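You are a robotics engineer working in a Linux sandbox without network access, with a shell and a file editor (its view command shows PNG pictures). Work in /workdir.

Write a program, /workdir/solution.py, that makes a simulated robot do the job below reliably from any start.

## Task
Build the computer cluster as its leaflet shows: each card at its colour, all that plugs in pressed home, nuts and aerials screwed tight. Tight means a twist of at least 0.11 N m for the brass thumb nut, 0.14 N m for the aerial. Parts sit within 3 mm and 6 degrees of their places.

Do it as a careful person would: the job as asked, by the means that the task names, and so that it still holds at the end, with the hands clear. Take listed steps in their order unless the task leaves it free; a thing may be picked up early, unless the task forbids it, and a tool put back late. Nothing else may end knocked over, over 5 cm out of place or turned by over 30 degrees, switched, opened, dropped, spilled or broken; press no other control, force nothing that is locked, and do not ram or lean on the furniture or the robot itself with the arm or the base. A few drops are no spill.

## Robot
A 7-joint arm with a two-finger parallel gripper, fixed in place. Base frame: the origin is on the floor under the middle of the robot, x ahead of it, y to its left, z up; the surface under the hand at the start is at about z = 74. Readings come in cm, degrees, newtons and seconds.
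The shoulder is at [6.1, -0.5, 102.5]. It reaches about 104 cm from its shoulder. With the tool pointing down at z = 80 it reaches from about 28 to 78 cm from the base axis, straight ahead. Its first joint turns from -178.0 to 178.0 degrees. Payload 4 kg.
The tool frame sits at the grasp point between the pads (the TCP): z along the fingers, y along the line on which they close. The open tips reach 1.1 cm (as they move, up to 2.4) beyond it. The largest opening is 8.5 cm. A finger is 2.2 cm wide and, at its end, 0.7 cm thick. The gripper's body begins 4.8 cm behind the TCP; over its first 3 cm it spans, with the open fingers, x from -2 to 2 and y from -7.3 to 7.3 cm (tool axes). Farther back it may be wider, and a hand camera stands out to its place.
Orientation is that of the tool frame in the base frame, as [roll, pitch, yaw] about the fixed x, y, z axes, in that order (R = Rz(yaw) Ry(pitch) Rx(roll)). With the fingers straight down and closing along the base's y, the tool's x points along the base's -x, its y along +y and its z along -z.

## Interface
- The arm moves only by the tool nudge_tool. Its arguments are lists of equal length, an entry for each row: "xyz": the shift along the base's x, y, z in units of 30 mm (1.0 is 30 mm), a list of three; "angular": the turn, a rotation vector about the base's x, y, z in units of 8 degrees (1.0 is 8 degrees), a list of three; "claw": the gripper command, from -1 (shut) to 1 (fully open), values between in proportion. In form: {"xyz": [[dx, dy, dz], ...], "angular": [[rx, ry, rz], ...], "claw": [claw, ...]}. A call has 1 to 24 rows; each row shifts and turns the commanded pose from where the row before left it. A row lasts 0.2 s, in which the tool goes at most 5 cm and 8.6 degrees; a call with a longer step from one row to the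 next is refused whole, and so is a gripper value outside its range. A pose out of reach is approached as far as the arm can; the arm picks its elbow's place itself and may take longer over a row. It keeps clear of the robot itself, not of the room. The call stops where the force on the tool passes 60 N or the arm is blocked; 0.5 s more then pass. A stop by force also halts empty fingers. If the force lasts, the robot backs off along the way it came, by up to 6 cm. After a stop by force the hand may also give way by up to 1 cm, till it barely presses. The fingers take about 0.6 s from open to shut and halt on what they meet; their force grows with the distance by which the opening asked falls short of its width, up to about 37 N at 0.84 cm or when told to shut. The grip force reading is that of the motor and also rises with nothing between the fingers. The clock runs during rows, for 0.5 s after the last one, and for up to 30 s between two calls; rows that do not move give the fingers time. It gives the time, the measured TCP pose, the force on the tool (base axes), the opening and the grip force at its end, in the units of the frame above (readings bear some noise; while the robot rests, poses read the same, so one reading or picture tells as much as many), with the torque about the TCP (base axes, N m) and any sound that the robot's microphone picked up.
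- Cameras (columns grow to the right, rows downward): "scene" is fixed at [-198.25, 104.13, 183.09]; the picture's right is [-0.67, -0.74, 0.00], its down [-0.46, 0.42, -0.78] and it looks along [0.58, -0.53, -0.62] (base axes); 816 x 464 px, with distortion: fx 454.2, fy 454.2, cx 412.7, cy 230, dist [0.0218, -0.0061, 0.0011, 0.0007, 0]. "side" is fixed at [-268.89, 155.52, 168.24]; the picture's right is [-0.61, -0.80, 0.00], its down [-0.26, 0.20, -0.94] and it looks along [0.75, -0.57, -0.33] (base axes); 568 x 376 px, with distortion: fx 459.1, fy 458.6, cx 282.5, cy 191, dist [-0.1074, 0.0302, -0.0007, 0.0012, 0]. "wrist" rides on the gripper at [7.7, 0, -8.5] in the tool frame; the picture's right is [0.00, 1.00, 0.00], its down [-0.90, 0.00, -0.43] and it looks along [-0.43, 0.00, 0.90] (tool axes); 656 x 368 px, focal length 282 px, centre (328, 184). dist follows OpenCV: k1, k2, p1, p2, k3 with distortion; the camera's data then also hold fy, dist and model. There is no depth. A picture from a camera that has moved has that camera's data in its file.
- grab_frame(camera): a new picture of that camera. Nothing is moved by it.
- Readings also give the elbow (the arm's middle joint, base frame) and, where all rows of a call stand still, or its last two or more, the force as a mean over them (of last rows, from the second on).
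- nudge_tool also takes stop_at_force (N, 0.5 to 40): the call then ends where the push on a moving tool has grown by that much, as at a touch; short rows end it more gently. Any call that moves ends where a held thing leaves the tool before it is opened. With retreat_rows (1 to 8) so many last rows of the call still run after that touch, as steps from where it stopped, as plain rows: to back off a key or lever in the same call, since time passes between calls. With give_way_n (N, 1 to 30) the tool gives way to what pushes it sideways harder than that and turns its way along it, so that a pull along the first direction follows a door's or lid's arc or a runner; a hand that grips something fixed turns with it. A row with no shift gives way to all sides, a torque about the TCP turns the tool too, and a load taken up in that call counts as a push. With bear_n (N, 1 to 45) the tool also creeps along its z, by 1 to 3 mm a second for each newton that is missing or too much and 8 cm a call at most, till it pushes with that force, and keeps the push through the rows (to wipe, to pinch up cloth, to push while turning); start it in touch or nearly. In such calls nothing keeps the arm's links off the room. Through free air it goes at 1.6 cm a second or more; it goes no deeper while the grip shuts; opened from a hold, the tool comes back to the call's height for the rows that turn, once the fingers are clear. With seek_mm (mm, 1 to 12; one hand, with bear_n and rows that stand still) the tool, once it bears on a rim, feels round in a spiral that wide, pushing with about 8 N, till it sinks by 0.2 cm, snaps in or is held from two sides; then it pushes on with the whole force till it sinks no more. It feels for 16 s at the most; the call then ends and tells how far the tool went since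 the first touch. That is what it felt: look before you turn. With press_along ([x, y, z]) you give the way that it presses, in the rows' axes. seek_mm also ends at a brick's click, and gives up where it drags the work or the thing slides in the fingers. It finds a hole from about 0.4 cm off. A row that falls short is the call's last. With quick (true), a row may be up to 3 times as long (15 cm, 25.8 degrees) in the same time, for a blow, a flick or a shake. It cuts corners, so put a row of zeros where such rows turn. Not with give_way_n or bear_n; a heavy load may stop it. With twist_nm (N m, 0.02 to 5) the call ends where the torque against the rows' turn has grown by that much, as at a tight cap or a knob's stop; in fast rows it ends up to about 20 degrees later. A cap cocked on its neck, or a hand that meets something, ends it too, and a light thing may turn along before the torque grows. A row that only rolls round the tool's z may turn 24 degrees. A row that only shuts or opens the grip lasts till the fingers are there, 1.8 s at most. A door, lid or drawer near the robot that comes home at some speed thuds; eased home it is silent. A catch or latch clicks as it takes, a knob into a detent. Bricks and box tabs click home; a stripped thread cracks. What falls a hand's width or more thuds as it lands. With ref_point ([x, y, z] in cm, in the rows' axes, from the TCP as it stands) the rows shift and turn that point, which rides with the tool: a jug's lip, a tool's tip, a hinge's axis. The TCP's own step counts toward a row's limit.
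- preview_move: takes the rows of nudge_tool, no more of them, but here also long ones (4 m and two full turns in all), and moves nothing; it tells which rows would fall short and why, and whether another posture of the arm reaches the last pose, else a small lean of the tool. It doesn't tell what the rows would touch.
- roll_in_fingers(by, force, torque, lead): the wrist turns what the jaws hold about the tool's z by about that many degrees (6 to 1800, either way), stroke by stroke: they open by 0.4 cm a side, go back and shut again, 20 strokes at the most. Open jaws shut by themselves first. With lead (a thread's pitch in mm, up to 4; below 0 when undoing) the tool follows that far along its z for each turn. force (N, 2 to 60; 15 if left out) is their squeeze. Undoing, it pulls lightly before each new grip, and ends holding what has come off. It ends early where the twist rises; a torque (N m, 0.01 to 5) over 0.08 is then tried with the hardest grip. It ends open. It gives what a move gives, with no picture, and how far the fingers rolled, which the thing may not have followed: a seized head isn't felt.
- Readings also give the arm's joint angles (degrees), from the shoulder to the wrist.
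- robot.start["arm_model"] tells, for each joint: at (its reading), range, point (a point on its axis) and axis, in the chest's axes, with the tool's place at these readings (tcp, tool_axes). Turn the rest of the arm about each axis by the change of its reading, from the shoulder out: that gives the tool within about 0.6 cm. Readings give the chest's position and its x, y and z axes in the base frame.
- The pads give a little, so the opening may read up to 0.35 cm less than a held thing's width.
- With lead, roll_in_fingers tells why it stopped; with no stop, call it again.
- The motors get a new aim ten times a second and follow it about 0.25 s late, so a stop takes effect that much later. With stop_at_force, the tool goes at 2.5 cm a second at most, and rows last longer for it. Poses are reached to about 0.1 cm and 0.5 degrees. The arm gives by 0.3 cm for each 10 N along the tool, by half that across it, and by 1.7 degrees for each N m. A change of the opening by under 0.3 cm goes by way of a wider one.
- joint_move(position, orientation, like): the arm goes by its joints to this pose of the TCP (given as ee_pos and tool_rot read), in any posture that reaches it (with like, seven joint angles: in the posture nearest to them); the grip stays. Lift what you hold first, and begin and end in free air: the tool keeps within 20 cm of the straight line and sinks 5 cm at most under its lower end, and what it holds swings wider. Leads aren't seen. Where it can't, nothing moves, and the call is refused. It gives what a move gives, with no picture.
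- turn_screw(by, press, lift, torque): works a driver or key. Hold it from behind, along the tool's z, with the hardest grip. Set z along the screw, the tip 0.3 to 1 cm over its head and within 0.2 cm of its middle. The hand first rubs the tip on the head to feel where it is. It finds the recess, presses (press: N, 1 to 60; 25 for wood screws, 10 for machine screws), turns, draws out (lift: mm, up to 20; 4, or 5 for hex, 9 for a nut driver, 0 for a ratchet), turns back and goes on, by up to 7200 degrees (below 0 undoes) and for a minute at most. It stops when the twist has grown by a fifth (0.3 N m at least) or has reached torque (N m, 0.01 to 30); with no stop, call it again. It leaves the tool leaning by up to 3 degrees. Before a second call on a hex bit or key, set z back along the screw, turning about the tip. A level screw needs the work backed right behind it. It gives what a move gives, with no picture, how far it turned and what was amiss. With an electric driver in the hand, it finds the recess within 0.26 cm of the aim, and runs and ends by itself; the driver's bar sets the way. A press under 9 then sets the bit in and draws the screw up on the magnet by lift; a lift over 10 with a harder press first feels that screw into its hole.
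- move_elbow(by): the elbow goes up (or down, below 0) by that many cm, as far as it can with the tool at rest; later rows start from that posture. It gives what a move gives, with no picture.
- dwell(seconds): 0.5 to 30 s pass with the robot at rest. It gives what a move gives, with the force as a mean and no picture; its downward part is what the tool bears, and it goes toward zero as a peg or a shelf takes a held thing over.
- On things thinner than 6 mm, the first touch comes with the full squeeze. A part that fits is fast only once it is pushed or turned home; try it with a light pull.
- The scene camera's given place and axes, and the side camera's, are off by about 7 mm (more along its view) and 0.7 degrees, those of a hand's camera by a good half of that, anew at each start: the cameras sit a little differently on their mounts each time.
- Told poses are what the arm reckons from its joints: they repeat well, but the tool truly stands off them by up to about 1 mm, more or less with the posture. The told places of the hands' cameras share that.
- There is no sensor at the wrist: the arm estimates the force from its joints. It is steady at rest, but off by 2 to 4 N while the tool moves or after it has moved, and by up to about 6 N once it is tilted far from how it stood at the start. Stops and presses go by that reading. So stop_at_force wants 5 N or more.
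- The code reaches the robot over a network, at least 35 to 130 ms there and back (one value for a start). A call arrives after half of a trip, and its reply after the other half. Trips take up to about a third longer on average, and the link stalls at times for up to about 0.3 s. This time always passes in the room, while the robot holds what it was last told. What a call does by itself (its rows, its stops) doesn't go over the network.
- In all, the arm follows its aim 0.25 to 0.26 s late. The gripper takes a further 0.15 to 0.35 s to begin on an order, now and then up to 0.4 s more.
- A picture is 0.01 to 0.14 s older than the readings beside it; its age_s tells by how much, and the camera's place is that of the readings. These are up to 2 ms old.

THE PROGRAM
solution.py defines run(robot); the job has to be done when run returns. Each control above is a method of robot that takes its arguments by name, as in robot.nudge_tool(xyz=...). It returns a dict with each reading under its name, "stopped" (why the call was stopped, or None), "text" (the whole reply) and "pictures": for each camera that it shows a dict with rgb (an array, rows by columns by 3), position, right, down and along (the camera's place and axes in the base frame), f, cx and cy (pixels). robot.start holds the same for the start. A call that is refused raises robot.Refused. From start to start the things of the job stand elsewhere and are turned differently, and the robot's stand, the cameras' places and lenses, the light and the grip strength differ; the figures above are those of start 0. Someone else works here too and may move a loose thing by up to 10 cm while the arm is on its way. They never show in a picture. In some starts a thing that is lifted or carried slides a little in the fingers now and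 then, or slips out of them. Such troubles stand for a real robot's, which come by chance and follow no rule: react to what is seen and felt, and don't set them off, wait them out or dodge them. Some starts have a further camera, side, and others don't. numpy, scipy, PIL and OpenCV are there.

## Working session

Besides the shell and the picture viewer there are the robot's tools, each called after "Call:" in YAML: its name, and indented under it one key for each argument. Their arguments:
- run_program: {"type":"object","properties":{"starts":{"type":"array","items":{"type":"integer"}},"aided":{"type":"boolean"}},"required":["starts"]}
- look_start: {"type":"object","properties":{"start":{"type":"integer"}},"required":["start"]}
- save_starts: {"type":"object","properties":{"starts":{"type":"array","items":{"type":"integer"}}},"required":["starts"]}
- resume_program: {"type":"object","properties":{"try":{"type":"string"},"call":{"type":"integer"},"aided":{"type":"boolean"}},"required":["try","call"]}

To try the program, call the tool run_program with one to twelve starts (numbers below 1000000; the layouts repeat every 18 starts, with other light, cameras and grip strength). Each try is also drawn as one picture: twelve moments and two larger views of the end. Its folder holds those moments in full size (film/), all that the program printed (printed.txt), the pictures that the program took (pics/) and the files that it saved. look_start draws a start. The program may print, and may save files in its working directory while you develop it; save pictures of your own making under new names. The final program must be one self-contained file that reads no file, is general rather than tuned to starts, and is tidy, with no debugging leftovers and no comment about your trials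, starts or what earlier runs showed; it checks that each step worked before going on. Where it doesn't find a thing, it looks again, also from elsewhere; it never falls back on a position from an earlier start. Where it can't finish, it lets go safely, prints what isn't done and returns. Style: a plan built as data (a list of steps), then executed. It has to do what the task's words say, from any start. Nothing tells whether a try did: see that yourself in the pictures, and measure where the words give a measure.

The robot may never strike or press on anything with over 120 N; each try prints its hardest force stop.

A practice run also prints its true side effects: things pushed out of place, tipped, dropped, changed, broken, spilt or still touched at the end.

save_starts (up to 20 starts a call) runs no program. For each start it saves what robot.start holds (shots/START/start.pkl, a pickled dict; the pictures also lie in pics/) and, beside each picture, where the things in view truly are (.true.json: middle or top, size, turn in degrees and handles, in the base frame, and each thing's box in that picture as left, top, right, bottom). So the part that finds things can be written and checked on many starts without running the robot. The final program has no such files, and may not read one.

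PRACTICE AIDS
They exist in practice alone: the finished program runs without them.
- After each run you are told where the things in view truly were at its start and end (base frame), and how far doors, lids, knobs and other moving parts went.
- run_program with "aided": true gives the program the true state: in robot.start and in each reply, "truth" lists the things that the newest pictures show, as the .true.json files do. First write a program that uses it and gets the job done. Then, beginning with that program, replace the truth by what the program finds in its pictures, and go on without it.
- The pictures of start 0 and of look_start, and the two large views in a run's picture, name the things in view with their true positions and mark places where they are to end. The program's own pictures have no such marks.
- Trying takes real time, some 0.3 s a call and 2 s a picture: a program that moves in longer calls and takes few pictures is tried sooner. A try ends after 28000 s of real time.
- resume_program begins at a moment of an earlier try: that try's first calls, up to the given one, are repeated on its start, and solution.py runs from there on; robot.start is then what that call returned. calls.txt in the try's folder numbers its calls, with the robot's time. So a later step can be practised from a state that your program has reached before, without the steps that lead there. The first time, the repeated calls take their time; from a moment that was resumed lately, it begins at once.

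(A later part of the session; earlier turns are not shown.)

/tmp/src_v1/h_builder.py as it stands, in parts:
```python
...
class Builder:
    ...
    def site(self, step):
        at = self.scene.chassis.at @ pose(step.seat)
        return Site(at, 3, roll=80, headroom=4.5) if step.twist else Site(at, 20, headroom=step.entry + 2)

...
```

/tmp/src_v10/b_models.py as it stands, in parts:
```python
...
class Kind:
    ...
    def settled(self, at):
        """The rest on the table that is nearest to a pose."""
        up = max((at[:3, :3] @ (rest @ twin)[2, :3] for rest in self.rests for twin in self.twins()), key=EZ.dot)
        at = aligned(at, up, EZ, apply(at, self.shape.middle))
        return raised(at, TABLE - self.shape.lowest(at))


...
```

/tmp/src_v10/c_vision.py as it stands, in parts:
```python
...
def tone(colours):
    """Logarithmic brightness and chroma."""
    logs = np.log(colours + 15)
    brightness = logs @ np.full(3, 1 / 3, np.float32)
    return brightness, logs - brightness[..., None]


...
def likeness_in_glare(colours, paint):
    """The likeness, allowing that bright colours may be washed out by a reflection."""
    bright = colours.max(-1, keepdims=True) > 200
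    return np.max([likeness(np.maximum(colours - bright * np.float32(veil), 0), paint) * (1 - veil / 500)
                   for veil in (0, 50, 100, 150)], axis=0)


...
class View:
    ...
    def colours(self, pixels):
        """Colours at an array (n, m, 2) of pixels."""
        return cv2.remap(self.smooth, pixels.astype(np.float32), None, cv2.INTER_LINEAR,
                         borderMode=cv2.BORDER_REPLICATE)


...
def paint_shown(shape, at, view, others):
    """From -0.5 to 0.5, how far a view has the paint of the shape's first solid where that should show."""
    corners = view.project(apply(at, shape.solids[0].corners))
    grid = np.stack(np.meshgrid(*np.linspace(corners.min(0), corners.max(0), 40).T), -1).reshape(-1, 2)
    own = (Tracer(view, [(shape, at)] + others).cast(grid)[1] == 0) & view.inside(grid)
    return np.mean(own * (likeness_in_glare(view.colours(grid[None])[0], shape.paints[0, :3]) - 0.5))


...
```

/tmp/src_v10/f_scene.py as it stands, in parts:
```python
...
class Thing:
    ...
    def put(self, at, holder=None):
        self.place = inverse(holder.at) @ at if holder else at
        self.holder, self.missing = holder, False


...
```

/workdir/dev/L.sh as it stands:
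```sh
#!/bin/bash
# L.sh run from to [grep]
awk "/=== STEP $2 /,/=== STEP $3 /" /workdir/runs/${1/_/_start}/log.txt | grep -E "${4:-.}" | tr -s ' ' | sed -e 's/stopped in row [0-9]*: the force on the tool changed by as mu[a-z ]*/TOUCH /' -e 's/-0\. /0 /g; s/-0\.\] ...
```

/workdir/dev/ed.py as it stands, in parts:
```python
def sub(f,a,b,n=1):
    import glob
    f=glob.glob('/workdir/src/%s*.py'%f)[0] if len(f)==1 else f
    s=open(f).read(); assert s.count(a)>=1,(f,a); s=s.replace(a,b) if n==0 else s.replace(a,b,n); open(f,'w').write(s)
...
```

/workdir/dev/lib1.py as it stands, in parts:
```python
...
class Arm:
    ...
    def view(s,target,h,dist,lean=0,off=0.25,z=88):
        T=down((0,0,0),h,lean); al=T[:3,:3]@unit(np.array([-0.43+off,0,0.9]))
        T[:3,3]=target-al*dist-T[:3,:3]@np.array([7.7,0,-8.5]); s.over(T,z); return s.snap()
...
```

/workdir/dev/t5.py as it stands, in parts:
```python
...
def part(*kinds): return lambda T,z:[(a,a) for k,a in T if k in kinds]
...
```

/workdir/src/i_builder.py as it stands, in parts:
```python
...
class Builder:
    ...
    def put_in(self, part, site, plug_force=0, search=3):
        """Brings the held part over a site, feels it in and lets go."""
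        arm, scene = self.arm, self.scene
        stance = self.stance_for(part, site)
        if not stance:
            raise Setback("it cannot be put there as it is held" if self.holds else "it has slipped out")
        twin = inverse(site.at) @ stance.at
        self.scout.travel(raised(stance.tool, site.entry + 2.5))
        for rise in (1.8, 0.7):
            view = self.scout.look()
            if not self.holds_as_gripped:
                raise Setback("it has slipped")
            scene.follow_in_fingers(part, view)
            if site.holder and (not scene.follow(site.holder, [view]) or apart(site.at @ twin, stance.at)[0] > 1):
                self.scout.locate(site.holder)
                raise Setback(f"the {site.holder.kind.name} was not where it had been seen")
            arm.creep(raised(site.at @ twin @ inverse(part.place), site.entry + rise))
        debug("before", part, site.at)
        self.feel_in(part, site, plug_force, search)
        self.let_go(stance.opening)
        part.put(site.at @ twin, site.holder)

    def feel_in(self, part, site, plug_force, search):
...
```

```bash
cd /workdir && cat src/d_search.py
```

```text
# ---------------------------------------------------------------- searching the table

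def best_first(found):
    """Entries that begin with a score, sorted by it."""
    return sorted(found, key=lambda entry: -entry[0])


def best_views(shape, at, views, others, count=4):
    """The views that show the shape largest and least hidden."""
    points = apply(at, np.vstack([shape.solids[0].corners, shape.middle]) * 0.7 + shape.middle * 0.3)
    merits = []
    for view in views:
        local = apply(inverse(view.camera), points)
        pixels = view.pixels(local)
        shown = view.inside(pixels) & (local[:, 2] > 2)
        if shown.any():
            shown &= Tracer(view, others).cast(pixels)[0] > local[:, 2] - 0.3
        merits.append(shown.mean() ** 2 / norm(local[-1]))
    return [views[k] for k in np.argsort(merits)[::-1][:count] if merits[k] > 0]


def ring_round(points, margin, height, count=20):
    """Evenly spaced points round the given ones, as seen from above."""
    ring = points[ConvexHull(points[:, :2]).vertices] * [1, 1, 0] + EZ * height
    sides = np.roll(ring, -1, 0) - ring
    share, side = spread_along(sides, count)
    return ring[side] + share * sides[side] + margin * unit(np.cross(sides[side], EZ))


def template(shape, rest):
    """Points on and round a resting shape, each with a paint and a weight for or against it."""
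    shape = Shape([solid.placed(rest) for solid in shape.solids])
    spots = shape.low + (shape.high - shape.low) * (np.arange(1, 45)[:, None] * [0.7549, 0.5698, 0] % 1)
    slope = shape.planes[..., 2] + 1e-9
    heights = -(np.einsum("sfk,nk->nsf", shape.planes[..., :2], spots[:, :2]) + shape.planes[..., 3]) / slope
    tops = np.where(slope > 0, heights, np.inf).min(2)
    tops[tops < np.where(slope < 0, heights, -np.inf).max(2)] = -np.inf
    spots[:, 2] = tops.max(1) - 0.15
    on_top = [(spot, shape.solids[k].paint) for spot, k in zip(spots, tops.argmax(1)) if spot[2] > -np.inf]
    top_paint = statistics.mode(paint for _, paint in on_top)
    top_height = np.median([spot[2] for spot, _ in on_top])
    main, corners = shape.solids[0], shape.corners.reshape(-1, 3)
    points = [(spot, paint, 1 / len(on_top)) for spot, paint in on_top]
    for ring, paint, weight in (
            (ring_round(corners, 0.8, top_height), top_paint, -1),
            (ring_round(main.corners, -0.3, main.corners[:, 2].min() + 0.3), main.paint, 0.7),
            (ring_round(corners, 1.5, TABLE, 12), MAT, 0.5), (ring_round(corners, 1.5, TABLE, 12), WOOD, 0.5)):
        points += [(spot, paint, weight / len(ring)) for spot in ring]
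    return points


class TableMap:
    """Looks at a patch of the table from several views at once, for things not yet known."""
    CELL = 0.4

    def __init__(self, views, bodies, low, high):
        self.views, self.low = views, np.asarray(low, float)
        self.size = tuple(int(cells) for cells in (high - self.low) / self.CELL)
        self.free = [self.unexplained(view, bodies) for view in views]
        self.tinted, self.layers = {}, {}

    @staticmethod
    def unexplained(view, bodies):
        """The pixels that neither the hand nor a known body covers."""
        mask = np.ones(view.rgb.shape[:2], np.uint8)
        for shape, at in bodies + [view.hand]:
            for corners in apply(inverse(view.camera) @ at, shape.corners):
                if corners[:, 2].max() > 1:
                    cv2.fillConvexPoly(mask, cv2.convexHull(view.pixels(corners).astype(np.int32)), 0)
        return cv2.erode(mask, np.ones((5, 5)))

    def layer(self, paint, height, unseen=0.14):
        """For each cell at that height, how much like the paint it looks."""
        if paint not in self.tinted:
            self.tinted[paint] = [
                cv2.blur(cv2.merge([likeness_table(paint)[view.colour_index] * free, 255 * free]), (3, 3))
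                for view, free in zip(self.views, self.free)]
        if (paint, height) not in self.layers:
            plane = np.array([[self.CELL, 0, self.low[0]], [0, self.CELL, self.low[1]], [0, 0, height], EZ])
            self.layers[paint, height] = np.float32(0)
            for view, image in zip(self.views, self.tinted[paint]):
                lens = np.c_[EX * view.focal, EY * view.focal, [*view.centre, 1]]
                self.layers[paint, height] += cv2.warpPerspective(
                    image, lens @ (inverse(view.camera) @ plane)[:3], self.size,
                    flags=cv2.INTER_LINEAR | cv2.WARP_INVERSE_MAP)
        total = self.layers[paint, height]
        return (total[..., 0] + 180 * unseen) / (total[..., 1] + 180)

    def clear_spots(self):
        """Places on the table, each with its distance from the table's edge and from unknown things."""
        bare = sum(self.layer(paint, TABLE, 0.4) for paint in (MAT, WOOD))
        _, patches = cv2.connectedComponents(cv2.medianBlur(np.uint8(bare > 0.68), 5))
        table = np.uint8(patches == np.bincount(patches[patches > 0], minlength=1).argmax())
        room = cv2.distanceTransform(table, cv2.DIST_L2, 3)
        cells = np.indices(self.size).T[::2, ::2].reshape(-1, 2)
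        return self.low + cells * self.CELL, room[::2, ::2].ravel() * self.CELL

    def candidates(self, points, symmetry, count):
        """The likeliest poses of a template, each with its score."""
        spots = np.array([spot for spot, _, _ in points])
        radius = norm(spots[:, :2], axis=1).max()
        edge = int(radius / self.CELL) + 2
        keys = [(paint, round(spot[2] * 3) / 3, weight) for spot, paint, weight in points]
        layers = {key: np.pad(self.layer(*key[:2]), edge, constant_values=0.14) * key[2] for key in set(keys)}
        yaws = np.arange(0, 360 / symmetry, 5 if radius > 5 else 15) if symmetry else [0]
        best, best_yaw = np.zeros((2,) + self.size[::-1], np.float32)
        for yaw in yaws:
            score = np.zeros_like(best)
            for key, (x, y, _) in zip(keys, np.rint(apply(turn(EZ, yaw), spots) / self.CELL).astype(int) + edge):
                score += layers[key][y:y + self.size[1], x:x + self.size[0]]
            best_yaw[score > best] = yaw
            best = np.maximum(best, score)
        found = []
        while len(found) < count and best.max() > 0.55:
            _, score, _, (x, y) = cv2.minMaxLoc(best)
            found.append((score, pose([*(self.low + np.array([x, y]) * self.CELL), 0]) @ turn(EZ, best_yaw[y, x])))
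            cv2.circle(best, (x, y), int(0.6 * radius / self.CELL) + 1, 0, -1)
        return found


def search(table_map, kind, shape, others):
    """The poses at which the views show a thing of that kind, with their scores, the best first."""
    rests = [raised(rest, TABLE) for rest in kind.rests]
    marks = [(spot + TABLE * EZ, paint, weight) for spot, paint, weight in kind.marks]
    guesses = [(score, at, rest) for rest in rests for score, at in table_map.candidates(
        marks or template(shape, rest), kind.symmetry if abs(rest[2, 2]) > 0.99 else 1, 5)]
    found = []
    for rank, (_, at, rest) in enumerate(best_first(guesses)[:5 + 2 * len(rests)]):
        views = best_views(shape, at @ rest, table_map.views, others)
        yaws = (0, 180) if kind.symmetry == 1 or abs(rest[2, 2]) < 0.99 else (0,)
        if rank < len(rests) and shape.radius < 6 and kind.symmetry:
            yaws = [yaw + more for yaw in yaws for more in (0, 45, 90, 135)]
        for yaw in yaws if views else ():
            fitted = fit(shape, at @ turn(EZ, yaw) @ rest, views, others, (2, 2, 0.01, 0.03, 0.03, 30), (7, 5, 3, 2))
            score, points = resemblance(shape, fitted, views, others)
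            found.append((score * points / (points + 15), fitted))
    return best_first(found)


def edges_by_direction(colours, count):
    """For each of several directions, from 0 to 1, how clearly each pixel lies on an edge that runs that way."""
    down, right = np.gradient(np.log(np.float32(colours) + 15), axis=(0, 1))
    slopes = np.array([norm(down * np.cos(angle) - right * np.sin(angle), axis=2)
                       for angle in np.linspace(0, np.pi, count, False, dtype=np.float32)])
    clear = np.maximum(slopes - 2 * np.roll(slopes, count // 2, 0), 0) ** 2
    return clear / (clear + 0.06 ** 2)


class Silhouettes:
    """Looks in several views at once for a part in any pose, as it may have fallen on other things."""
    DIRECTIONS = 12

    def __init__(self, views, bodies, shape, allowed):
        self.views, self.bodies, self.shape, self.allowed = views, bodies, shape, allowed
        paint = shape.solids[0].paint
        self.clues, self.edges = zip(*(self.clues_in(view, paint) for view in views))
        body = Shape([solid for solid in shape.solids if solid.paint == paint])
        points, self.normals, _ = body.skin(100)
        self.centre = points.mean(0)
        self.points = points - self.centre
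        starts, runs = body.edges[:, 0], body.edges[:, 1] - body.edges[:, 0]
        share, edge = spread_along(runs, 120)
        self.rim = starts[edge] + share * runs[edge] - self.centre, unit(runs[edge])
        self.rim_normals, self.outline_only = body.edge_normals[edge], body.outline_only[edge]

    def clues_in(self, view, paint):
        """How much more each pixel looks like the paint than like what is known there, and the unexpected edges."""
        tracer, (height, width) = Tracer(view, self.bodies), view.rgb.shape[:2]
        grid = np.mgrid[:width:2, :height:2].T + 0.5
        on_table = self.allowed(np.array([view.at_height(row, TABLE) for row in grid]))
        depth, solid, normal, on_table = (np.repeat(np.repeat(image, 2, 0), 2, 1)[:height, :width]
                                          for image in (*zip(*map(tracer.cast, grid)), on_table))
        known = 255 * (solid < 0) * ~on_table
        for expected in {tuple(row) for row in tracer.paints}:
            mask = cv2.dilate(np.uint8((tracer.paints == expected).all(1))[solid], np.ones((5, 5)))
            for other in (MAT, WOOD) if expected == MAT else (expected,):
                known = np.maximum(known, mask * likeness_table(other)[view.colour_index])
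        own, known = likeness_table(paint, likeness_in_glare)[view.colour_index] / 255, known / 255
        drawn = cv2.blur(shaded(tracer.paints[solid, :3], normal @ tracer.up[:, None]), (4, 4))
        edges = [cv2.GaussianBlur(cv2.dilate(seen, None) * (1 - 0.7 * cv2.dilate(expected, None)), (0, 0), 1.5)
                 for seen, expected in zip(*(edges_by_direction(image, self.DIRECTIONS)
                                             for image in (view.smooth, drawn)))]
        clues = np.dstack([(own - known - 0.04) / (own + known + 0.1), np.minimum(depth, 999)])
        return np.float32(clues), np.vstack(edges)

    @staticmethod
    def read(view, clues, points):
        """The pixels of the points, the clue at each, and whether it is in sight."""
        local = apply(np.float32(inverse(view.camera)), np.float32(points))
        pixels = np.float32(view.pixels(local))
        clue, depth = cv2.split(cv2.remap(clues, pixels, None, cv2.INTER_NEAREST))
        return pixels, clue, depth > np.maximum(local[..., 2], 1)

    def seeds(self, centre, span, count):
        """The allowed spots over the table that look most like the part from all sides."""
        steps = np.arange(-span, span, 0.35)
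        cells = np.stack(np.meshgrid(steps, steps, np.arange(0.3, 14, 0.35)), -1) + [*centre[:2], TABLE]
        merits = np.zeros(cells.shape[:3])
        for level in range(cells.shape[2]):
            _, clues, shown = map(np.array, zip(*(self.read(*pair, cells[:, :, level])
                                                  for pair in zip(self.views, self.clues))))
            merits[..., level] = ((clues * shown).sum(0) - 1) / (shown.sum(0) + 1)
        merits, seeds = uniform_filter(merits, 3), []
        likely = (merits > -0.25) & self.allowed(cells[:, :, :1])
        cells, merits = cells[likely], merits[likely]
        while len(cells) and len(seeds) < count:
            seeds.append(cells[merits.argmax()])
            farther = norm(cells - seeds[-1], axis=1) > self.shape.radius
            cells, merits = cells[farther], merits[farther]
        return seeds

    def cover(self, places, axes):
        """For each of many poses, the sum of the clues within the part's silhouettes and of the edges along them."""
        points, rim, ahead = (local @ axes.swapaxes(1, 2) + places[:, None]
                              for local in (self.points, self.rim[0], sum(self.rim)))
        total = 0
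        for view, clues, edges in zip(self.views, self.clues, self.edges):
            sight = np.einsum("nk,nkj->nj", unit(view.camera[:3, 3] - places), axes)
            _, clue, shown = self.read(view, clues, points)
            clue = np.where(points[..., 2] < TABLE - 0.1, -1, clue * shown)
            total += 4 * (np.maximum(sight @ self.normals.T, 0) * clue).mean(1)
            pixels, _, shown = self.read(view, clues, rim)
            run = view.project(ahead) - pixels
            direction = np.rint(np.arctan2(run[..., 1], run[..., 0]) * self.DIRECTIONS / np.pi) % self.DIRECTIONS
            pixels[..., 1] += direction * len(clues)
            first, second = (sight @ self.rim_normals[:, k].T > 0 for k in (0, 1))
            drawn = (first | second) & ~(first & second & self.outline_only)
            found = cv2.remap(edges, pixels, None, cv2.INTER_LINEAR)
            total += 2 * (found * (shown & drawn)).sum(1) / (drawn.sum(1) + 5)
        return total

    def climb(self, seed, likely_axes, groups=5, size=50):
        """The poses near the seed that cover most clues, each the best of a group of random walkers."""
        count = groups * size
        axes = Rotation.from_quat(chance.normal(size=(count, 4))).as_matrix()
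        axes[:size] = likely_axes
        places = seed + chance.normal(0, 0.25 * self.shape.radius, (count, 3))
        scores = self.cover(places, axes)
        for stride in np.geomspace(0.6, 0.03, 45):
            turned = Rotation.from_rotvec(chance.normal(0, stride, (count, 3))).as_matrix() @ axes
            shifted = places + chance.normal(0, 0.4 * stride * self.shape.radius, (count, 3))
            tried = self.cover(shifted, turned)
            better = tried > scores
            axes[better], places[better], scores[better] = turned[better], shifted[better], tried[better]
            ranks = np.argsort(-scores.reshape(groups, size))[:, np.arange(size) % (size * 7 // 8)]
            kept = (ranks + size * np.arange(groups)[:, None]).ravel()
            axes, places, scores = axes[kept], places[kept], scores[kept]
        return [(scores[k], pose(places[k], axes[k])) for k in range(0, count, size)]

    def search(self, last, span):
        """The poses round its last one at which the views show the part, with their scores."""
        guesses, tried, found = [], [], []
        for seed in self.seeds(apply(last, self.centre), span, 10):
            guesses += self.climb(seed, last[:3, :3])
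        for _, guess in best_first(guesses)[:3]:
            guesses += self.climb(guess[:3, 3], last[:3, :3])
        for _, guess in best_first(guesses):
            views = best_views(self.shape, guess @ pose(-self.centre), self.views, self.bodies)
            if views and len(tried) < 20 and all(np.greater(apart(guess, at), (0.7, 15)).any() for at in tried):
                for flip in (pose(), *(turn(axis, 180) for axis in np.eye(3))):
                    tried.append(guess @ flip)
                    at = fit(self.shape, tried[-1] @ pose(-self.centre), views, self.bodies,
                             (1, 1, 1, 20, 20, 20), (5, 4, 3, 2), guess)
                    score, points = resemblance(self.shape, at, views, self.bodies)
                    found.append((score * points / (points + 15), at))
        return found
```

```bash
cd /workdir/dev && cat > e23.py <<'EOF'
from ed import *
sub('c','''    return np.mean(own * (likeness_in_glare(view.colours(grid[None])[0], shape.paints[0, :3]) - 0.5))
''','''    hue, hues = tone(shape.paints[0, :3])[1], tone(view.colours(grid[None])[0])[1]
    return np.mean(own * np.clip(3 * hues @ hue / (hue @ hue) - 0.9, -0.5, 0.5))
''')
sub('c','how far a view has the paint of the','how far a view has the hue of the')
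sub('i','''        part.put(site.at @ twin, site.holder)
''','''        part.put(site.at @ twin if site.holder else part.kind.settled(site.at @ twin), site.holder)
''')
EOF
grep -q "hue, hues" ../src/c_vision.py || python e23.py; grep -n "def settled" -A12 ../src/b_models.py; sed -n 1,75p ../src/c_vision.py; ./L.sh 024_137 16 17 'plan|SETB|DROP|inspect|unw|!' | head -50
```

```text
65:    def settled(self, at):
66-        """The rest on the table that is nearest to a pose."""
67-        up = max((at[:3, :3] @ (rest @ twin)[2, :3] for rest in self.rests for twin in self.twins()), key=EZ.dot)
68-        at = aligned(at, up, EZ, apply(at, self.shape.middle))
69-        return raised(at, TABLE - self.shape.lowest(at))
70-
71-
72-def card_shape(paint):
73-    return Shape([box(1.6, 5.6, 6.95, CARD_HEIGHT, paint), box(0.16, 6.4, 0.75, 6.95, paint),
74-                  box(0.16, 4.0, 0, 0.75, BRASS, y=0.65), box(0.8, 2.6, 2.7, 5.3, FINS, x=0.48),
75-                  box(0.42, 1.03, 8, CARD_HEIGHT + 0.002, BLACK, y=1.4)])
76-
77-

# ---------------------------------------------------------------- matching models to pictures

NOMINAL_MOUNT = pose((7.68, 0, -8.47)) @ turn(EY, -25.49) @ turn(EZ, 90)


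@dataclass
class Lens:
    """How the wrist camera differs from what is told: its place on the mount and its colour cast."""
    offset: np.ndarray = field(default_factory=pose)
    gain: np.ndarray = field(default_factory=lambda: np.ones(3, np.float32))


def shaded(colour, upward):
    """The colour of a face whose normal points upward by so much."""
    dimming = 1 - np.clip(upward, -0.3, 1)
    return np.maximum(colour - dimming * (0.38 * colour + 25), 5)


def tone(colours):
    """Logarithmic brightness and chroma."""
    logs = np.log(colours + 15)
    brightness = logs @ np.full(3, 1 / 3, np.float32)
    return brightness, logs - brightness[..., None]


def likeness(colours, paint):
    """From 0 to 1, how well the colours pass for the paint in some light."""
    brightness, chroma = tone(colours)
    brightest, hue = tone(paint)
    darkest = tone(shaded(paint, 0))[0]
    hue = hue * np.clip((chroma * hue).sum(-1) / ((hue * hue).sum(-1) + 1e-6), 0.8, 2)[..., None]
    leeway = 0.025 + 0.15 * norm(hue, axis=-1) + 3 * np.exp(-brightness) + 360 * np.exp(-2 * brightest)
    off_hue = norm(chroma - hue, axis=-1) / leeway
    off_light = (brightness - np.clip(brightness, darkest - 0.3, brightest + 0.3)) / 0.2
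    return np.exp(-(off_hue ** 2 + off_light ** 2) / 2)


def likeness_in_glare(colours, paint):
    """The likeness, allowing that bright colours may be washed out by a reflection."""
    bright = colours.max(-1, keepdims=True) > 200
    return np.max([likeness(np.maximum(colours - bright * np.float32(veil), 0), paint) * (1 - veil / 500)
                   for veil in (0, 50, 100, 150)], axis=0)


@lru_cache(maxsize=None)
def likeness_table(paint, measure=likeness):
    """The likeness of 64 x 64 x 64 colours to a paint, from 0 to 255."""
    return np.uint8(255 * measure(5 * np.indices((64,) * 3, np.float32).reshape(3, -1).T, np.float32(paint[:3])))


class View:
    """A wrist picture, with the told pose of its camera and the fingers that show in it."""

    def __init__(self, picture, opening, lens):
        self.rgb = picture["rgb"]
        self.focal = picture["f"]
        self.centre = np.array([picture["cx"], picture["cy"]]) - 0.5
        left, _, right = np.linalg.svd(np.c_[picture["right"], picture["down"], picture["along"]])
        self.told = pose(picture["position"], left @ right)
        self.tool = self.told @ inverse(NOMINAL_MOUNT)
        self.hand = hand_shape(round(opening, 1), False), self.tool
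        self.lens = lens

    @property
    def camera(self):
        return self.told @ self.lens.offset

    @cached_property
    def smooth(self):
        return cv2.GaussianBlur(self.rgb * self.lens.gain, (0, 0), 0.6)

    @cached_property
    def colour_index(self):
        return np.int32(np.minimum(np.rint(self.smooth / 5), 63) @ np.float32([64 * 64, 64, 1]))
2614 p382 inspect boot stick .29 at [34.59 75.35 74.38] [-1. 0 0] d [.01 .01 0] [0 0. .3] ERR [1.09 30.85 -2.32] yaw-20 tilt90/11 [.21 .29]
2614 p382 plan boot stick - - -
2614 p382 SETBACK boot stick no grip was found for it
2624 p384 inspect boot stick .33 at [33.35 73.7 74.38] [-1. 0 0] d [.02 -.02 0] [0 0. .9] ERR [-.15 29.2 -2.32] yaw-20 tilt90/11 [.31 .33]
2624 p384 plan boot stick - - -
2624 p384 SETBACK boot stick no grip was found for it
2633 p386 inspect boot stick .43 at [40.05 84.25 74.76] [0 1. 0] d [.03 0. 0] [0 0. 1.] ERR [6.55 39.75 -1.94] yaw33 tilt90/11 [.33 .43]
2633 p386 plan boot stick - - -
2633 p386 SETBACK boot stick no grip was found for it
2647 p390 inspect boot stick .43 at [39.18 82.04 75.68] [0. 0 1.] d [0 -.01 0] [0. 0. .1] ERR [5.68 37.54 -1.02] yaw31 tilt0/11 [.1 .15 .43]
2647 p390 plan boot stick - - -
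2647 p390 SETBACK boot stick no grip was found for it
2657 p392 inspect chassis .68 at [34.8 40.39 79.49] [0. 0 1.] d [0 0 0] [0 0. 0] ERR [.1 .09 -.01] yaw0 tilt0/0 [.67 .68]
2691 p401 plan boot stick cost 1.42 w0.8 grip [0. 0 1.51] lean1 roll-42 open2.6 c0.06 | lean0 roll-4 open2.0 c0.29 goal [39.19 37.99]
2817 p440 inspect boot stick .45 at [-9.12 17.8 74.38] [-1. 0 0] d [-.01 0. 0] [0 0. -.1] ERR [-42.62 -26.7 -2.32] yaw-39 tilt90/11 [.26 .45]
2817 p440 SETBACK boot stick it was not where it had been seen
2817 p440 plan boot stick cost 12.00 w1.5 grip [.68 0. 2.16] lean60 roll155 open3.3 c3.26 | lean30 roll68 open2.0 c3.10 goal [39.19 37.99]
2823 p440 unwind [72.4, 53.5, -52.7, 99.9, 11.5, 80.0, 49.6] [-8.38 20.29 81.28]
2835 p440 unwound [54.2, 18.0, -.2, 64.8, -.2, 97.2, -.1]
2843 p440 SETBACK boot stick the arm did not get there
```

```bash
cd /workdir/dev && ./L.sh 024_137 16 17 | head -60; grep -n "spot boot\|pocket boot" ../runs/024_start137/log.txt | tr -s ' ' | cut -c1-140 | head -60
```

```text
2533 p358 === STEP 16 boot stick real 3777 cpu 683 mem 340
2533 p358 pocket boot stick hidden
2533 p358 pocket boot stick hidden
2533 p358 pocket boot stick hidden
2533 p358 pocket boot stick hidden
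2562 p367 pocket boot stick .27 d [-.12 -.04 0] [0. -1.7 -.1] ERR [-22.9 1.72 -.52] yaw21 tilt2/11
2562 p367 pocket boot stick .33 d [-.09 -.05 0] [0. -1.6 0] ERR [-25.33 4.15 -.52] yaw21 tilt2/11
2562 p367 pocket boot stick .24 d [-.01 -.04 0] [0. .7 0.] ERR [-27.85 6.65 -.52] yaw21 tilt1/11
2562 p367 pocket boot stick .21 d [-.05 -.06 0] [0. -1.3 0] ERR [-30.18 8.99 -.52] yaw21 tilt1/11
2568 p369 follow boot stick .10 d [-.03 .03 0] [0 .1 .1] ERR [-25.33 4.11 -.52] yaw21 tilt1/11
2568 p369 pocket boot stick hidden
2568 p369 pocket boot stick hidden
2568 p369 pocket boot stick hidden
2568 p369 pocket boot stick hidden
2598 p378 pocket boot stick .21 d [.22 .02 0] [0 1.3 .1] ERR [-23.25 1.98 -.52] yaw21 tilt1/11
2598 p378 pocket boot stick .19 d [.01 -.02 0] [0 -.3 0.] ERR [-25.45 4.23 -.52] yaw21 tilt0/11
2598 p378 pocket boot stick .27 d [.19 -.05 0.] [0. 1. .1] ERR [-27.99 6.8 -.52] yaw21 tilt1/11
2598 p378 pocket boot stick .24 d [-.03 -.02 0] [0 .1 -.1] ERR [-30.25 9.01 -.52] yaw21 tilt0/11
2604 p380 follow boot stick .10 d [.01 0. 0] [0. 0 0.] ERR [-27.99 6.8 -.52] yaw21 tilt1/11
2614 p382 inspect boot stick .29 at [34.59 75.35 74.38] [-1. 0 0] d [.01 .01 0] [0 0. .3] ERR [1.09 30.85 -2.32] yaw-20 tilt90/11 [.21 .29]
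2614 p382 plan boot stick - - -
2614 p382 SETBACK boot stick no grip was found for it
2624 p384 inspect boot stick .33 at [33.35 73.7 74.38] [-1. 0 0] d [.02 -.02 0] [0 0. .9] ERR [-.15 29.2 -2.32] yaw-20 tilt90/11 [.31 .33]
2624 p384 plan boot stick - - -
2624 p384 SETBACK boot stick no grip was found for it
2633 p386 inspect boot stick .43 at [40.05 84.25 74.76] [0 1. 0] d [.03 0. 0] [0 0. 1.] ERR [6.55 39.75 -1.94] yaw33 tilt90/11 [.33 .43]
2633 p386 plan boot stick - - -
2633 p386 SETBACK boot stick no grip was found for it
2640 p388 pocket boot stick hidden
2640 p388 pocket boot stick hidden
2640 p388 pocket boot stick hidden
2640 p388 pocket boot stick hidden
2647 p390 inspect boot stick .43 at [39.18 82.04 75.68] [0. 0 1.] d [0 -.01 0] [0. 0. .1] ERR [5.68 37.54 -1.02] yaw31 tilt0/11 [.1 .15 .43]
2647 p390 plan boot stick - - -
2647 p390 SETBACK boot stick no grip was found for it
2657 p392 inspect chassis .68 at [34.8 40.39 79.49] [0. 0 1.] d [0 0 0] [0 0. 0] ERR [.1 .09 -.01] yaw0 tilt0/0 [.67 .68]
2691 p401 pocket boot stick .25 d [-.06 -.03 0.] [0. -.3 0] ERR [-22.99 1.78 -.52] yaw21 tilt0/11
2691 p401 pocket boot stick .33 d [-.09 -.05 0] [0. -1.2 0] ERR [-25.34 4.16 -.52] yaw21 tilt1/11
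2691 p401 pocket boot stick .25 d [0. -.01 0] [0. .3 0.] ERR [-27.87 6.63 -.52] yaw21 tilt0/11
2691 p401 pocket boot stick .22 d [-.05 -.04 0] [0. -1.4 0] ERR [-30.19 8.98 -.52] yaw21 tilt1/11
2691 p401 pocket aerial .75 d [-.01 0. 0] [0 .3 .1] 
2691 p401 pocket aerial .78 d [.01 0 0] [0. .1 0] 
2691 p401 pocket aerial .80 d [-.01 0. 0] [0 .3 .1] 
2691 p401 plan boot stick cost 1.42 w0.8 grip [0. 0 1.51] lean1 roll-42 open2.6 c0.06 | lean0 roll-4 open2.0 c0.29 goal [39.19 37.99]
2694 p402 follow boot stick .19 d [-.04 .02 0] [0 -.9 0] ERR [-25.3 4.1 -.52] yaw21 tilt2/11
2700 p404 follow boot stick .16 d [-.05 .04 0] [0 -.8 -.1] ERR [-25.31 4.08 -.52] yaw21 tilt2/11
2718 p410 pocket boot stick .25 d [.2 -.01 0] [0. 1.5 0] ERR [-23.22 1.99 -.52] yaw21 tilt1/11
2718 p410 pocket boot stick .21 d [-.13 .01 0] [0. -.8 .1] ERR [-25.36 4.1 -.52] yaw21 tilt1/11
2718 p410 pocket boot stick .20 d [-.13 -.01 0] [0. -1. .1] ERR [-27.75 6.5 -.52] yaw21 tilt1/11
2718 p410 pocket boot stick .21 d [.18 0. 0] [0. 2.4 -.1] ERR [-30.46 9.18 -.52] yaw21 tilt2/11
2746 p419 pocket boot stick .24 d [-.01 -.03 0] [0. .8 0.] ERR [-23.04 1.84 -.52] yaw21 tilt1/11
2746 p419 pocket boot stick .32 d [-.07 -.03 0] [0. -1.3 0] ERR [-25.36 4.16 -.52] yaw21 tilt1/11
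2746 p419 pocket boot stick .26 d [.01 -.03 0] [0. .6 0.] ERR [-27.86 6.65 -.52] yaw21 tilt1/11
2746 p419 pocket boot stick .21 d [-.03 -.04 0] [0. -1.1 0] ERR [-30.2 9. -.52] yaw21 tilt1/11
2752 p421 follow boot stick .10 d [-.02 .01 0] [0 0. 0.] ERR [-25.36 4.13 -.52] yaw21 tilt1/11
2776 p427 pocket boot stick .14 d [-.1 -.01 0.] [0 .2 0.] ERR [-22.98 1.75 -.52] yaw21 tilt0/11
2776 p427 pocket boot stick .18 d [.09 -.01 0] [0. -.4 .1] ERR [-25.51 4.27 -.52] yaw21 tilt0/11
2776 p427 pocket boot stick .17 d [-.13 .04 0] [0 0 0.] ERR [-27.8 6.49 -.52] yaw21 tilt0/11
2776 p427 pocket boot stick .11 d [-.04 -.02 0] [0. 1.1 0] ERR [-30.26 9.02 -.52] yaw21 tilt1/11
2804 p436 pocket boot stick .20 d [.17 .02 0] [0 1.1 0.] ERR [-23.21 1.94 -.52] yaw21 tilt1/11
24: 56 p13 c30 pocket boot stick 0.65 d [-0.02 -0.02 -0. ] [ 0. 0.5 -0.2] ERR [ 0.17 0.12 -0.02] yaw-0 tilt0/0
25: 56 p13 c30 pocket boot stick 0.63 d [-0.01 -0.02 -0. ] [ 0. -0. -0.] ERR [ 0.16 0.12 -0.02] yaw0 tilt0/0
26: 56 p13 c30 pocket boot stick 0.64 d [ 0.01 -0.03 -0. ] [ 0. -0.5 -0. ] ERR [ 0.16 0.03 -0.02] yaw0 tilt1/0
27: 56 p13 c30 pocket boot stick 0.65 d [-0.01 -0.04 -0. ] [ 0. -0.7 -0. ] ERR [ 0.17 0.01 -0.02] yaw0 tilt1/0
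28: 56 p13 c30 pocket boot stick 0.65 d [-0.02 -0.02 -0. ] [ 0. 0.5 -0.2] ERR [ 0.17 0.12 -0.02] yaw-0 tilt0/0
29: 56 p13 c30 pocket boot stick 0.63 d [-0.01 -0.02 -0. ] [ 0. -0. -0.] ERR [ 0.16 0.12 -0.02] yaw0 tilt0/0
30: 56 p13 c30 pocket boot stick 0.64 d [ 0. -0.03 -0. ] [ 0. -0.5 -0. ] ERR [ 0.16 0.03 -0.02] yaw0 tilt0/0
31: 56 p13 c30 pocket boot stick 0.63 d [-0.01 -0.02 -0. ] [ 0. -0. -0.] ERR [ 0.16 0.12 -0.02] yaw0 tilt0/0
32: 56 p13 c30 pocket boot stick 0.64 d [ 0. -0.03 -0. ] [ 0. -0.5 -0. ] ERR [ 0.16 0.03 -0.02] yaw0 tilt0/0
33: 56 p13 c30 pocket boot stick 0.63 d [-0.02 -0.02 -0. ] [ 0. -0. -0.1] ERR [ 0.16 0.11 -0.02] yaw0 tilt0/0
481:2041 p277 c945 pocket boot stick 0.09 d [-0.03 -0.03 -0. ] [ 0. -0.1 -0. ] ERR [-2.24 2.4 -0.02] yaw0 tilt0/0
516:2203 p300 c1022 pocket boot stick 0.10 d [-0.01 -0.01 -0. ] [ 0. -0. -0.] ERR [ 2.56 -2.29 -0.02] yaw0 tilt0/0
517:2203 p300 c1022 pocket boot stick 0.03 d [ 0. -0.01 -0. ] [ 0. 0. -0.] ERR [-2.27 2.42 -0.02] yaw0 tilt0/0
518:2249 p309 c1041 pocket boot stick 0.23 d [-0.02 -0.05 -0. ] [0. 0.5 0. ] ERR [ 2.59 -2.26 -0.02] yaw0 tilt1/0
519:2249 p309 c1041 pocket boot stick 0.19 d [-0.05 -0.06 -0. ] [ 0. -1.5 -0. ] ERR [-2.17 2.39 -0.02] yaw0 tilt1/0
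520:2276 p315 c1054 pocket boot stick 0.10 d [-0.02 -0.05 -0. ] [ 0. -0.2 -0. ] ERR [ 2.6 -2.27 -0.02] yaw0 tilt0/0
521:2276 p315 c1054 pocket boot stick 0.07 d [-0.01 -0.01 -0. ] [ 0. -0.3 0. ] ERR [-2.26 2.41 -0.02] yaw0 tilt0/0
522:2317 p324 c1073 pocket boot stick 0.21 d [ 0.12 -0. -0. ] [ 0. 1.5 -0. ] ERR [ 2.43 -2.17 -0.02] yaw0 tilt1/0
523:2317 p324 c1073 pocket boot stick 0.23 d [-0.04 0.01 -0. ] [-0. 0.2 -0.1] ERR [-2.26 2.38 -0.02] yaw0 tilt0/0
527:2357 p328 c1083 pocket boot stick hidden
528:2357 p328 c1083 pocket boot stick hidden
532:2399 p333 c1097 pocket boot stick hidden
533:2399 p333 c1097 pocket boot stick hidden
539:2468 p348 c1127 pocket boot stick 0.24 d [-0.11 -0.04 -0. ] [ 0. -0.8 -0. ] ERR [ 2.67 -2.35 -0.02] yaw0 tilt1/0
540:2468 p348 c1127 pocket boot stick 0.62 d [ 0.03 -0.04 -0. ] [0. 0.3 0. ] ERR [ 0.14 0.16 -0.02] yaw0 tilt0/0
541:2468 p348 c1127 pocket boot stick 0.61 d [ 0.03 -0.03 -0. ] [0. 0.1 0. ] ERR [ 0.12 0.06 -0.02] yaw0 tilt0/0
542:2468 p348 c1127 pocket boot stick 0.23 d [-0.04 -0.07 -0. ] [ 0. -1.2 -0. ] ERR [-2.18 2.41 -0.02] yaw0 tilt1/0
543:2468 p348 c1127 pocket boot stick 0.24 d [-0.11 -0.03 -0. ] [ 0. -0.8 -0. ] ERR [ 2.67 -2.36 -0.02] yaw0 tilt1/0
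544:2468 p348 c1127 pocket boot stick 0.63 d [ 0.03 -0.03 -0. ] [0. 0.1 0. ] ERR [ 0.12 0.06 -0.02] yaw0 tilt0/0
545:2468 p348 c1127 pocket boot stick 0.23 d [-0.04 -0.07 -0. ] [ 0. -1.2 -0. ] ERR [-2.18 2.41 -0.02] yaw0 tilt1/0
546:2468 p348 c1127 pocket boot stick 0.24 d [-0.11 -0.03 -0. ] [ 0. -0.8 -0. ] ERR [ 2.67 -2.36 -0.02] yaw0 tilt1/0
547:2468 p348 c1127 pocket boot stick 0.20 d [-0.03 -0.07 -0. ] [ 0. -1.2 -0. ] ERR [-2.18 2.41 -0.02] yaw0 tilt1/0
551:2468 p348 c1127 spot boot stick 0.27 at [ 2.44 3.45 75.69] [-0. 0. 1.] d [0. 0. 0.] [0. 0. 0.] ERR [ -5.46 -45.15 -0.51] yaw-4 tilt0/0
585:2533 p358 c1168 pocket boot stick hidden
586:2533 p358 c1168 pocket boot stick hidden
587:2533 p358 c1168 pocket boot stick hidden
588:2533 p358 c1168 pocket boot stick hidden
589:2562 p367 c1187 pocket boot stick 0.27 d [-0.12 -0.04 -0. ] [ 0. -1.7 -0.1] ERR [-22.9 1.72 -0.52] yaw21 tilt2/11
590:2562 p367 c1187 pocket boot stick 0.33 d [-0.09 -0.05 -0. ] [ 0. -1.6 -0. ] ERR [-25.33 4.15 -0.52] yaw21 tilt2/11
591:2562 p367 c1187 pocket boot stick 0.24 d [-0.01 -0.04 -0. ] [0. 0.7 0. ] ERR [-27.85 6.65 -0.52] yaw21 tilt1/11
592:2562 p367 c1187 pocket boot stick 0.21 d [-0.05 -0.06 -0. ] [ 0. -1.3 -0. ] ERR [-30.18 8.99 -0.52] yaw21 tilt1/11
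594:2568 p369 c1191 pocket boot stick hidden
595:2568 p369 c1191 pocket boot stick hidden
596:2568 p369 c1191 pocket boot stick hidden
597:2568 p369 c1191 pocket boot stick hidden
598:2598 p378 c1211 pocket boot stick 0.21 d [ 0.22 0.02 -0. ] [-0. 1.3 0.1] ERR [-23.25 1.98 -0.52] yaw21 tilt1/11
599:2598 p378 c1211 pocket boot stick 0.19 d [ 0.01 -0.02 -0. ] [-0. -0.3 0. ] ERR [-25.45 4.23 -0.52] yaw21 tilt0/11
600:2598 p378 c1211 pocket boot stick 0.27 d [ 0.19 -0.05 0. ] [0. 1. 0.1] ERR [-27.99 6.8 -0.52] yaw21 tilt1/11
601:2598 p378 c1211 pocket boot stick 0.24 d [-0.03 -0.02 -0. ] [-0. 0.1 -0.1] ERR [-30.25 9.01 -0.52] yaw21 tilt0/11
612:2640 p388 c1232 pocket boot stick hidden
613:2640 p388 c1232 pocket boot stick hidden
614:2640 p388 c1232 pocket boot stick hidden
615:2640 p388 c1232 pocket boot stick hidden
620:2691 p401 c1258 pocket boot stick 0.25 d [-0.06 -0.03 0. ] [ 0. -0.3 -0. ] ERR [-22.99 1.78 -0.52] yaw21 tilt0/11
621:2691 p401 c1258 pocket boot stick 0.33 d [-0.09 -0.05 -0. ] [ 0. -1.2 -0. ] ERR [-25.34 4.16 -0.52] yaw21 tilt1/11
622:2691 p401 c1258 pocket boot stick 0.25 d [ 0. -0.01 -0. ] [0. 0.3 0. ] ERR [-27.87 6.63 -0.52] yaw21 tilt0/11
623:2691 p401 c1258 pocket boot stick 0.22 d [-0.05 -0.04 -0. ] [ 0. -1.4 -0. ] ERR [-30.19 8.98 -0.52] yaw21 tilt1/11
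630:2718 p410 c1277 pocket boot stick 0.25 d [ 0.2 -0.01 -0. ] [ 0. 1.5 -0. ] ERR [-23.22 1.99 -0.52] yaw21 tilt1/11
631:2718 p410 c1277 pocket boot stick 0.21 d [-0.13 0.01 -0. ] [ 0. -0.8 0.1] ERR [-25.36 4.1 -0.52] yaw21 tilt1/11
632:2718 p410 c1277 pocket boot stick 0.20 d [-0.13 -0.01 -0. ] [ 0. -1. 0.1] ERR [-27.75 6.5 -0.52] yaw21 tilt1/11
```

```bash
cd /workdir/dev && ./L.sh 024_138 3 4 'plan|SETB|DROP|inspect|unw|!|brink|gripped' | head -40; echo; ./L.sh 024_140 3 4 'plan|SETB|DROP|inspect|unw|!|brink|gripped' | head -40
```

```text
 581 p79 inspect fan .66 at [31.9 22.97 76.95] [0 0. 1.] d [.01 .01 0] [0 0 0] ERR [-.1 .07 -.05] yaw-0 tilt0/0 [.66 .66]
 581 p79 plan fan cost 3.42 w2.0 grip [0. 1.03 4.37] lean0 roll9 open3.8 c0.00 | lean0 roll-10 open2.5 c2.08 goal [34.36 40.59]
 592 p80 gripped fan 2.00 2.00
 594 p81 brink fan [.64 .56] 2
 596 p81 DROPPED [35.24, 41.27, 93.75]
 596 p81 SETBACK fan DROPPED
 719 p111 SETBACK fan the fan was not found
 826 p135 inspect fan .26 at [39.49 35.24 79.18] [.58 .78 -.24] d [9.4 8.8 5.89] [56.5 -113.3 -94.3] ERR [-34.81 -14.96 78.18] yaw59 tilt104/90 [.22 .26 .03]
 826 p135 plan fan cost 15.01 w2.0 grip [0 -2.23 1.12] lean44 roll87 open2.5 c11.96 - -
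 852 p136 gripped fan 2.00 .00
 864 p139 inspect fan .25 at [40.92 34.31 79.66] [.18 -.98 .07] d [.01 -.02 0] [0. 0. .8] ERR [-33.38 -15.89 78.66] yaw-30 tilt86/90 [.23 .22 .25 .23]
 996 p169 SETBACK fan the fan was not found
1044 p178 inspect fan .20 at [45.34 32.99 78.38] [.26 -.25 -.93] d [-9.52 -8.63 7.14] [-163.1 58.2 -31.6] ERR [-28.96 -17.21 77.38] yaw-31 tilt159/90 [.2 .04]
1145 p202 SETBACK fan the fan was not found
1153 p204 inspect chassis .75 at [41.58 33.34 79.48] [0 0 1.] d [.8 -.26 -.02] [0 0. .1] ERR [-.12 .14 -.02] yaw0 tilt0/0 [.75 .75]
1234 p222 inspect fan .19 at [45.5 32.78 78.29] [-.22 .23 -.95] d [-10.65 -5.92 7.09] [19.2 160.1 .5] ERR [-28.8 -17.42 77.29] yaw-30 tilt161/90 [.19 .19 .05]
1338 p246 SETBACK fan the fan was not found
1383 p255 inspect fan .22 at [41.08 34.47 78.02] [-.48 .07 .88] d [7.9 9. 1.42] [-17.4 23. .3] ERR [-33.22 -15.73 77.02] yaw70 tilt29/90 [.22 .21 .02]
1485 p279 SETBACK fan the fan was not found

 411 p61 inspect fan .53 at [60.53 3.24 76.97] [0. 0 1.] d [-.01 -.01 0.] [0. 0 -.2] ERR [-.17 -.06 -.03] yaw-1 tilt0/0 [.52 .53]
 411 p61 plan fan cost 3.47 w2.0 grip [0. 1.03 4.37] lean0 roll-65 open3.8 c0.06 | lean0 roll-10 open2.5 c2.08 goal [34.35 40.47]
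 422 p62 gripped fan 2.00 2.01
 423 p63 brink fan [.12 -.04] 2
 425 p63 DROPPED [44.44, 27.46, 93.62]
 425 p63 SETBACK fan DROPPED
 548 p87 inspect fan .28 at [41.4 33.08 79.01] [-.58 -.46 .67] d [.42 2.82 -4.28] [-113.5 115. 28.] ERR [21.8 29.08 73.41] yaw-33 tilt48/90 [.27 .28 .22 .2]
 548 p87 plan fan cost 12.40 w5.9 grip [-.6 0 2.36] lean28 roll24 open7.7 c8.71 | lean45 roll-70 open7.7 c1.72 [0. 0. 1.] [52.61 45.03]
 579 p88 gripped fan 5.88 .00
 594 p91 inspect fan .30 at [41.42 33.21 78.67] [.6 .48 .64] d [9.03 10.56 2.79] [50.1 -6.4 -6.4] ERR [21.82 29.21 73.07] yaw-28 tilt50/90 [.29 .3 .08]
 594 p91 SETBACK fan the fingers did not close on it as they should
 594 p91 plan fan cost 11.64 w5.9 grip [-.18 0 2.78] lean29 roll26 open7.7 c7.79 | lean45 roll-70 open7.7 c1.72 [0. 0. 1.] [52.61 45.03]
 617 p92 gripped fan 5.88 .00
 633 p95 inspect fan .28 at [41.44 33.25 78.67] [.6 .48 .64] d [7.48 13.49 2.79] [50.2 -5.5 -7.8] ERR [21.84 29.25 73.07] yaw-41 tilt50/90 [.28 .22 .06]
 633 p95 SETBACK fan the fingers did not close on it as they should
 633 p95 plan fan cost 11.84 w5.9 grip [.18 0 2.78] lean29 roll-154 open7.7 c8.05 | lean45 roll2 open7.7 c1.65 [0. 0. 1.] [52.61 45.03]
 656 p96 gripped fan 5.88 .00
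 672 p99 inspect fan .28 at [45.37 32.59 78.52] [.13 -.96 .26] d [-.03 -.02 0] [0. 0. -.6] ERR [25.77 28.59 72.92] yaw52 tilt75/90 [.28 .24]
 672 p99 SETBACK fan the fingers did not close on it as they should
 687 p101 inspect chassis .70 at [41.57 33.25 79.57] [0. 0 1.] d [-.01 0. .04] [0 0 0] ERR [-.13 .05 .07] yaw-0 tilt0/0 [.7 .61 .7 .61]
 856 p140 SETBACK fan the fan was not found
 989 p170 SETBACK fan the fan was not found
```

```bash
cd /workdir/dev && ./L.sh 024_140 12 13 'plan|SETB|DROP|inspect|unw|!|brink|gripped' | head -14; echo; ./L.sh 024_141 7 8 'plan|SETB|DROP|inspect|unw|!|brink|gripped' | head -30
```

```text
1588 p266 inspect thumb nut .61 at [43.05 8.88 74.64] [0. 0. 1.] d [0. 0. 0.] [0. 0 1.2] ERR [-.15 -.02 -.06] yaw63 tilt0/4 [.6 .57 .61 .57]
1588 p266 plan thumb nut cost 1.36 w2.2 grip [0. 0 .29] lean0 roll-4 open4.0 c0.00 | lean0 roll86 open4.0 c0.00 goal [46.1 26.7]
1598 p267 gripped thumb nut 2.20 2.17
1600 p268 brink thumb nut [2.4 1.72] 4
1602 p268 DROPPED [46.15, 25.64, 90.57]
1602 p268 SETBACK thumb nut DROPPED
1654 p277 inspect thumb nut .67 at [43.25 22.75 75.72] [.04 -.05 -1.] d [.01 .05 -.07] [1.1 9.1 -174.2] [.67 .56 .64 .56]
1654 p277 plan thumb nut - - -
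1654 p277 SETBACK thumb nut no grip was found for it
1691 p280 inspect thumb nut .75 at [43.26 22.7 75.73] [0. .05 -1.] d [0. 0 0] [0. 0. -.4] [.73 .64 .75 .65]
1691 p280 plan thumb nut - - -
1691 p280 SETBACK thumb nut no grip was found for it
1729 p283 inspect thumb nut .69 at [43.28 22.74 75.72] [.01 -.04 -1.] d [0. 0 0.] [0 0 -.3] [.66 .59 .69 .6]
1729 p283 plan thumb nut - - -

 744 p119 plan yellow card cost 3.53 w1.6 grip [0. 0. 7.65] lean3 roll-25 open2.4 c0.44 | lean0 roll0 open2.1 c1.39 goal [44.14 37.87]
 755 p120 gripped yellow card 1.60 1.59
 756 p121 brink yellow card [.11 .01] 2
 758 p121 DROPPED [34.88, 52.26, 97.11]
 758 p121 SETBACK yellow card DROPPED
 811 p130 inspect yellow card .15 at [32.45 58.32 77.91] [.72 .24 -.65] d [-.01 .01 0.] [0 0 .1] ERR [.15 -.28 .51] yaw-3 tilt131/51 [.11 .12 .15 .12]
 941 p157 inspect yellow card .15 at [65.38 -3.08 74.84] [-1. 0 0.] d [0 0. 0.] [0 0. 0] ERR [33.08 -61.68 -2.56] yaw72 tilt90/51 [.13 .15]
 956 p160 inspect yellow card .12 at [70.92 2.47 74.84] [-1. 0. 0] d [9.23 9.08 .88] [-89.9 -90.1 127.2] ERR [38.62 -56.13 -2.56] yaw43 tilt90/51 [.12 .06]
 974 p163 inspect yellow card .09 at [65.67 -2.91 74.84] [-1. 0 0] d [-5.9 -4.76 .88] [-62.6 64.6 .8] ERR [33.37 -61.51 -2.56] yaw78 tilt90/51 [.09 .08]
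 974 p163 SETBACK yellow card the yellow card was not found
1038 p172 inspect yellow card .14 at [32.36 58.56 77.39] [-.74 .25 .62] d [.02 0. 0] [0 0 -.2] ERR [.06 -.04 -.01] yaw-1 tilt51/51 [.14 .12 .14 .12]
1054 p175 inspect yellow card .20 at [32.38 58.35 77.74] [-.75 -.26 -.61] d [0 0 0.] [0 0 0.] ERR [.08 -.25 .34] yaw1 tilt127/51 [.18 .17 .2 .17]
1146 p193 inspect yellow card .23 at [32.3 58.53 77.47] [-.73 .26 .63] d [.02 0. 0] [0 0 -.1] ERR [0. -.07 .07] yaw1 tilt51/51 [.16 .15 .23 .2]
1163 p196 inspect yellow card .18 at [32.32 58.39 77.87] [.76 .23 -.6] d [0. 0. 0.] [0 0. 0] ERR [.02 -.21 .47] yaw-1 tilt127/51 [.18 .17 .18 .16]
1216 p208 inspect yellow card .15 at [65.4 -3.08 74.84] [-1. 0 0.] d [0. .01 0.] [0 0. 0] ERR [33.1 -61.68 -2.56] yaw73 tilt90/51 [.13 .15]
1231 p211 inspect yellow card .13 at [70.94 2.56 74.84] [-1. 0. 0] d [.07 .07 0] [0 0. 0.] ERR [38.64 -56.04 -2.56] yaw45 tilt90/51 [.13 .13]
1246 p214 inspect yellow card .14 at [67.35 -1.53 74.84] [-1. 0. 0.] d [0 .01 0.] [0 0. .1] ERR [35.05 -60.13 -2.56] yaw-59 tilt90/51 [.14]
1246 p214 SETBACK yellow card the yellow card was not found
1297 p223 inspect yellow card .27 at [32.32 58.59 77.39] [-.72 .26 .64] d [-3.59 5.78 -5.71] [122.9 121.2 46.6] ERR [.02 -.01 -.01] yaw0 tilt50/51 [.27 .25 .23 .2]
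1393 p241 inspect yellow card .19 at [32.33 58.41 77.78] [.77 .22 -.6] d [0 0. 0.] [0. 0. .1] ERR [.03 -.19 .38] yaw-2 tilt127/51 [.17 .15 .19 .16]
1410 p244 inspect yellow card .24 at [32.42 58.28 78.02] [.7 .26 -.66] d [-.01 0 0.] [0 0 -.1] ERR [.12 -.32 .62] yaw-1 tilt132/51 [.21 .19 .24 .2]
1462 p256 inspect yellow card .15 at [65.4 -3.08 74.84] [-1. 0. 0.] d [0 0. 0.] [0 0. 0] ERR [33.1 -61.68 -2.56] yaw75 tilt90/51 [.14 .15]
1479 p259 inspect yellow card .12 at [70.92 2.48 74.84] [-1. 0. 0] d [9.19 10.04 .88] [89.8 90.1 -127.2] ERR [38.62 -56.12 -2.56] yaw47 tilt90/51 [.12 .07]
1496 p262 inspect yellow card .11 at [65.44 -3.52 74.84] [-1. 0 0] d [-6.13 -5.83 .88] [-91.6 -81.3 -122.] ERR [33.14 -62.12 -2.56] yaw-37 tilt90/51 [.11 .1]
1496 p262 SETBACK yellow card the yellow card was not found
1508 p264 inspect chassis .67 at [45.3 36.73 79.57] [0 0 1.] d [-.01 .01 .03] [0. 0. 0.] ERR [0 -.07 .07] yaw-0 tilt0/0 [.67 .67]
1600 p282 inspect yellow card .25 at [32.29 58.51 77.52] [-.73 .26 .63] d [0. -.02 .08] [.2 .4 -.2] ERR [-.01 -.09 .12] yaw0 tilt51/51 [.25 .22 .25 .22]
1620 p285 inspect yellow card .19 at [32.34 58.37 77.81] [.75 .24 -.61] d [0 0 0] [0 0. 0] ERR [.04 -.23 .41] yaw-1 tilt128/51 [.17 .16 .19 .17]
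1717 p303 inspect yellow card .23 at [32.26 58.53 77.55] [-.74 .26 .61] d [-.05 .08 -.01] [0 0 -.2] ERR [-.04 -.07 .15] yaw1 tilt52/51 [.16 .15 .23 .21]
1773 p315 inspect yellow card .14 at [70.87 2.39 74.84] [-1. 0. 0] d [-.01 -.02 0] [0. 0 0] ERR [38.57 -56.21 -2.56] yaw52 tilt90/51 [.13 .14 .13]
```

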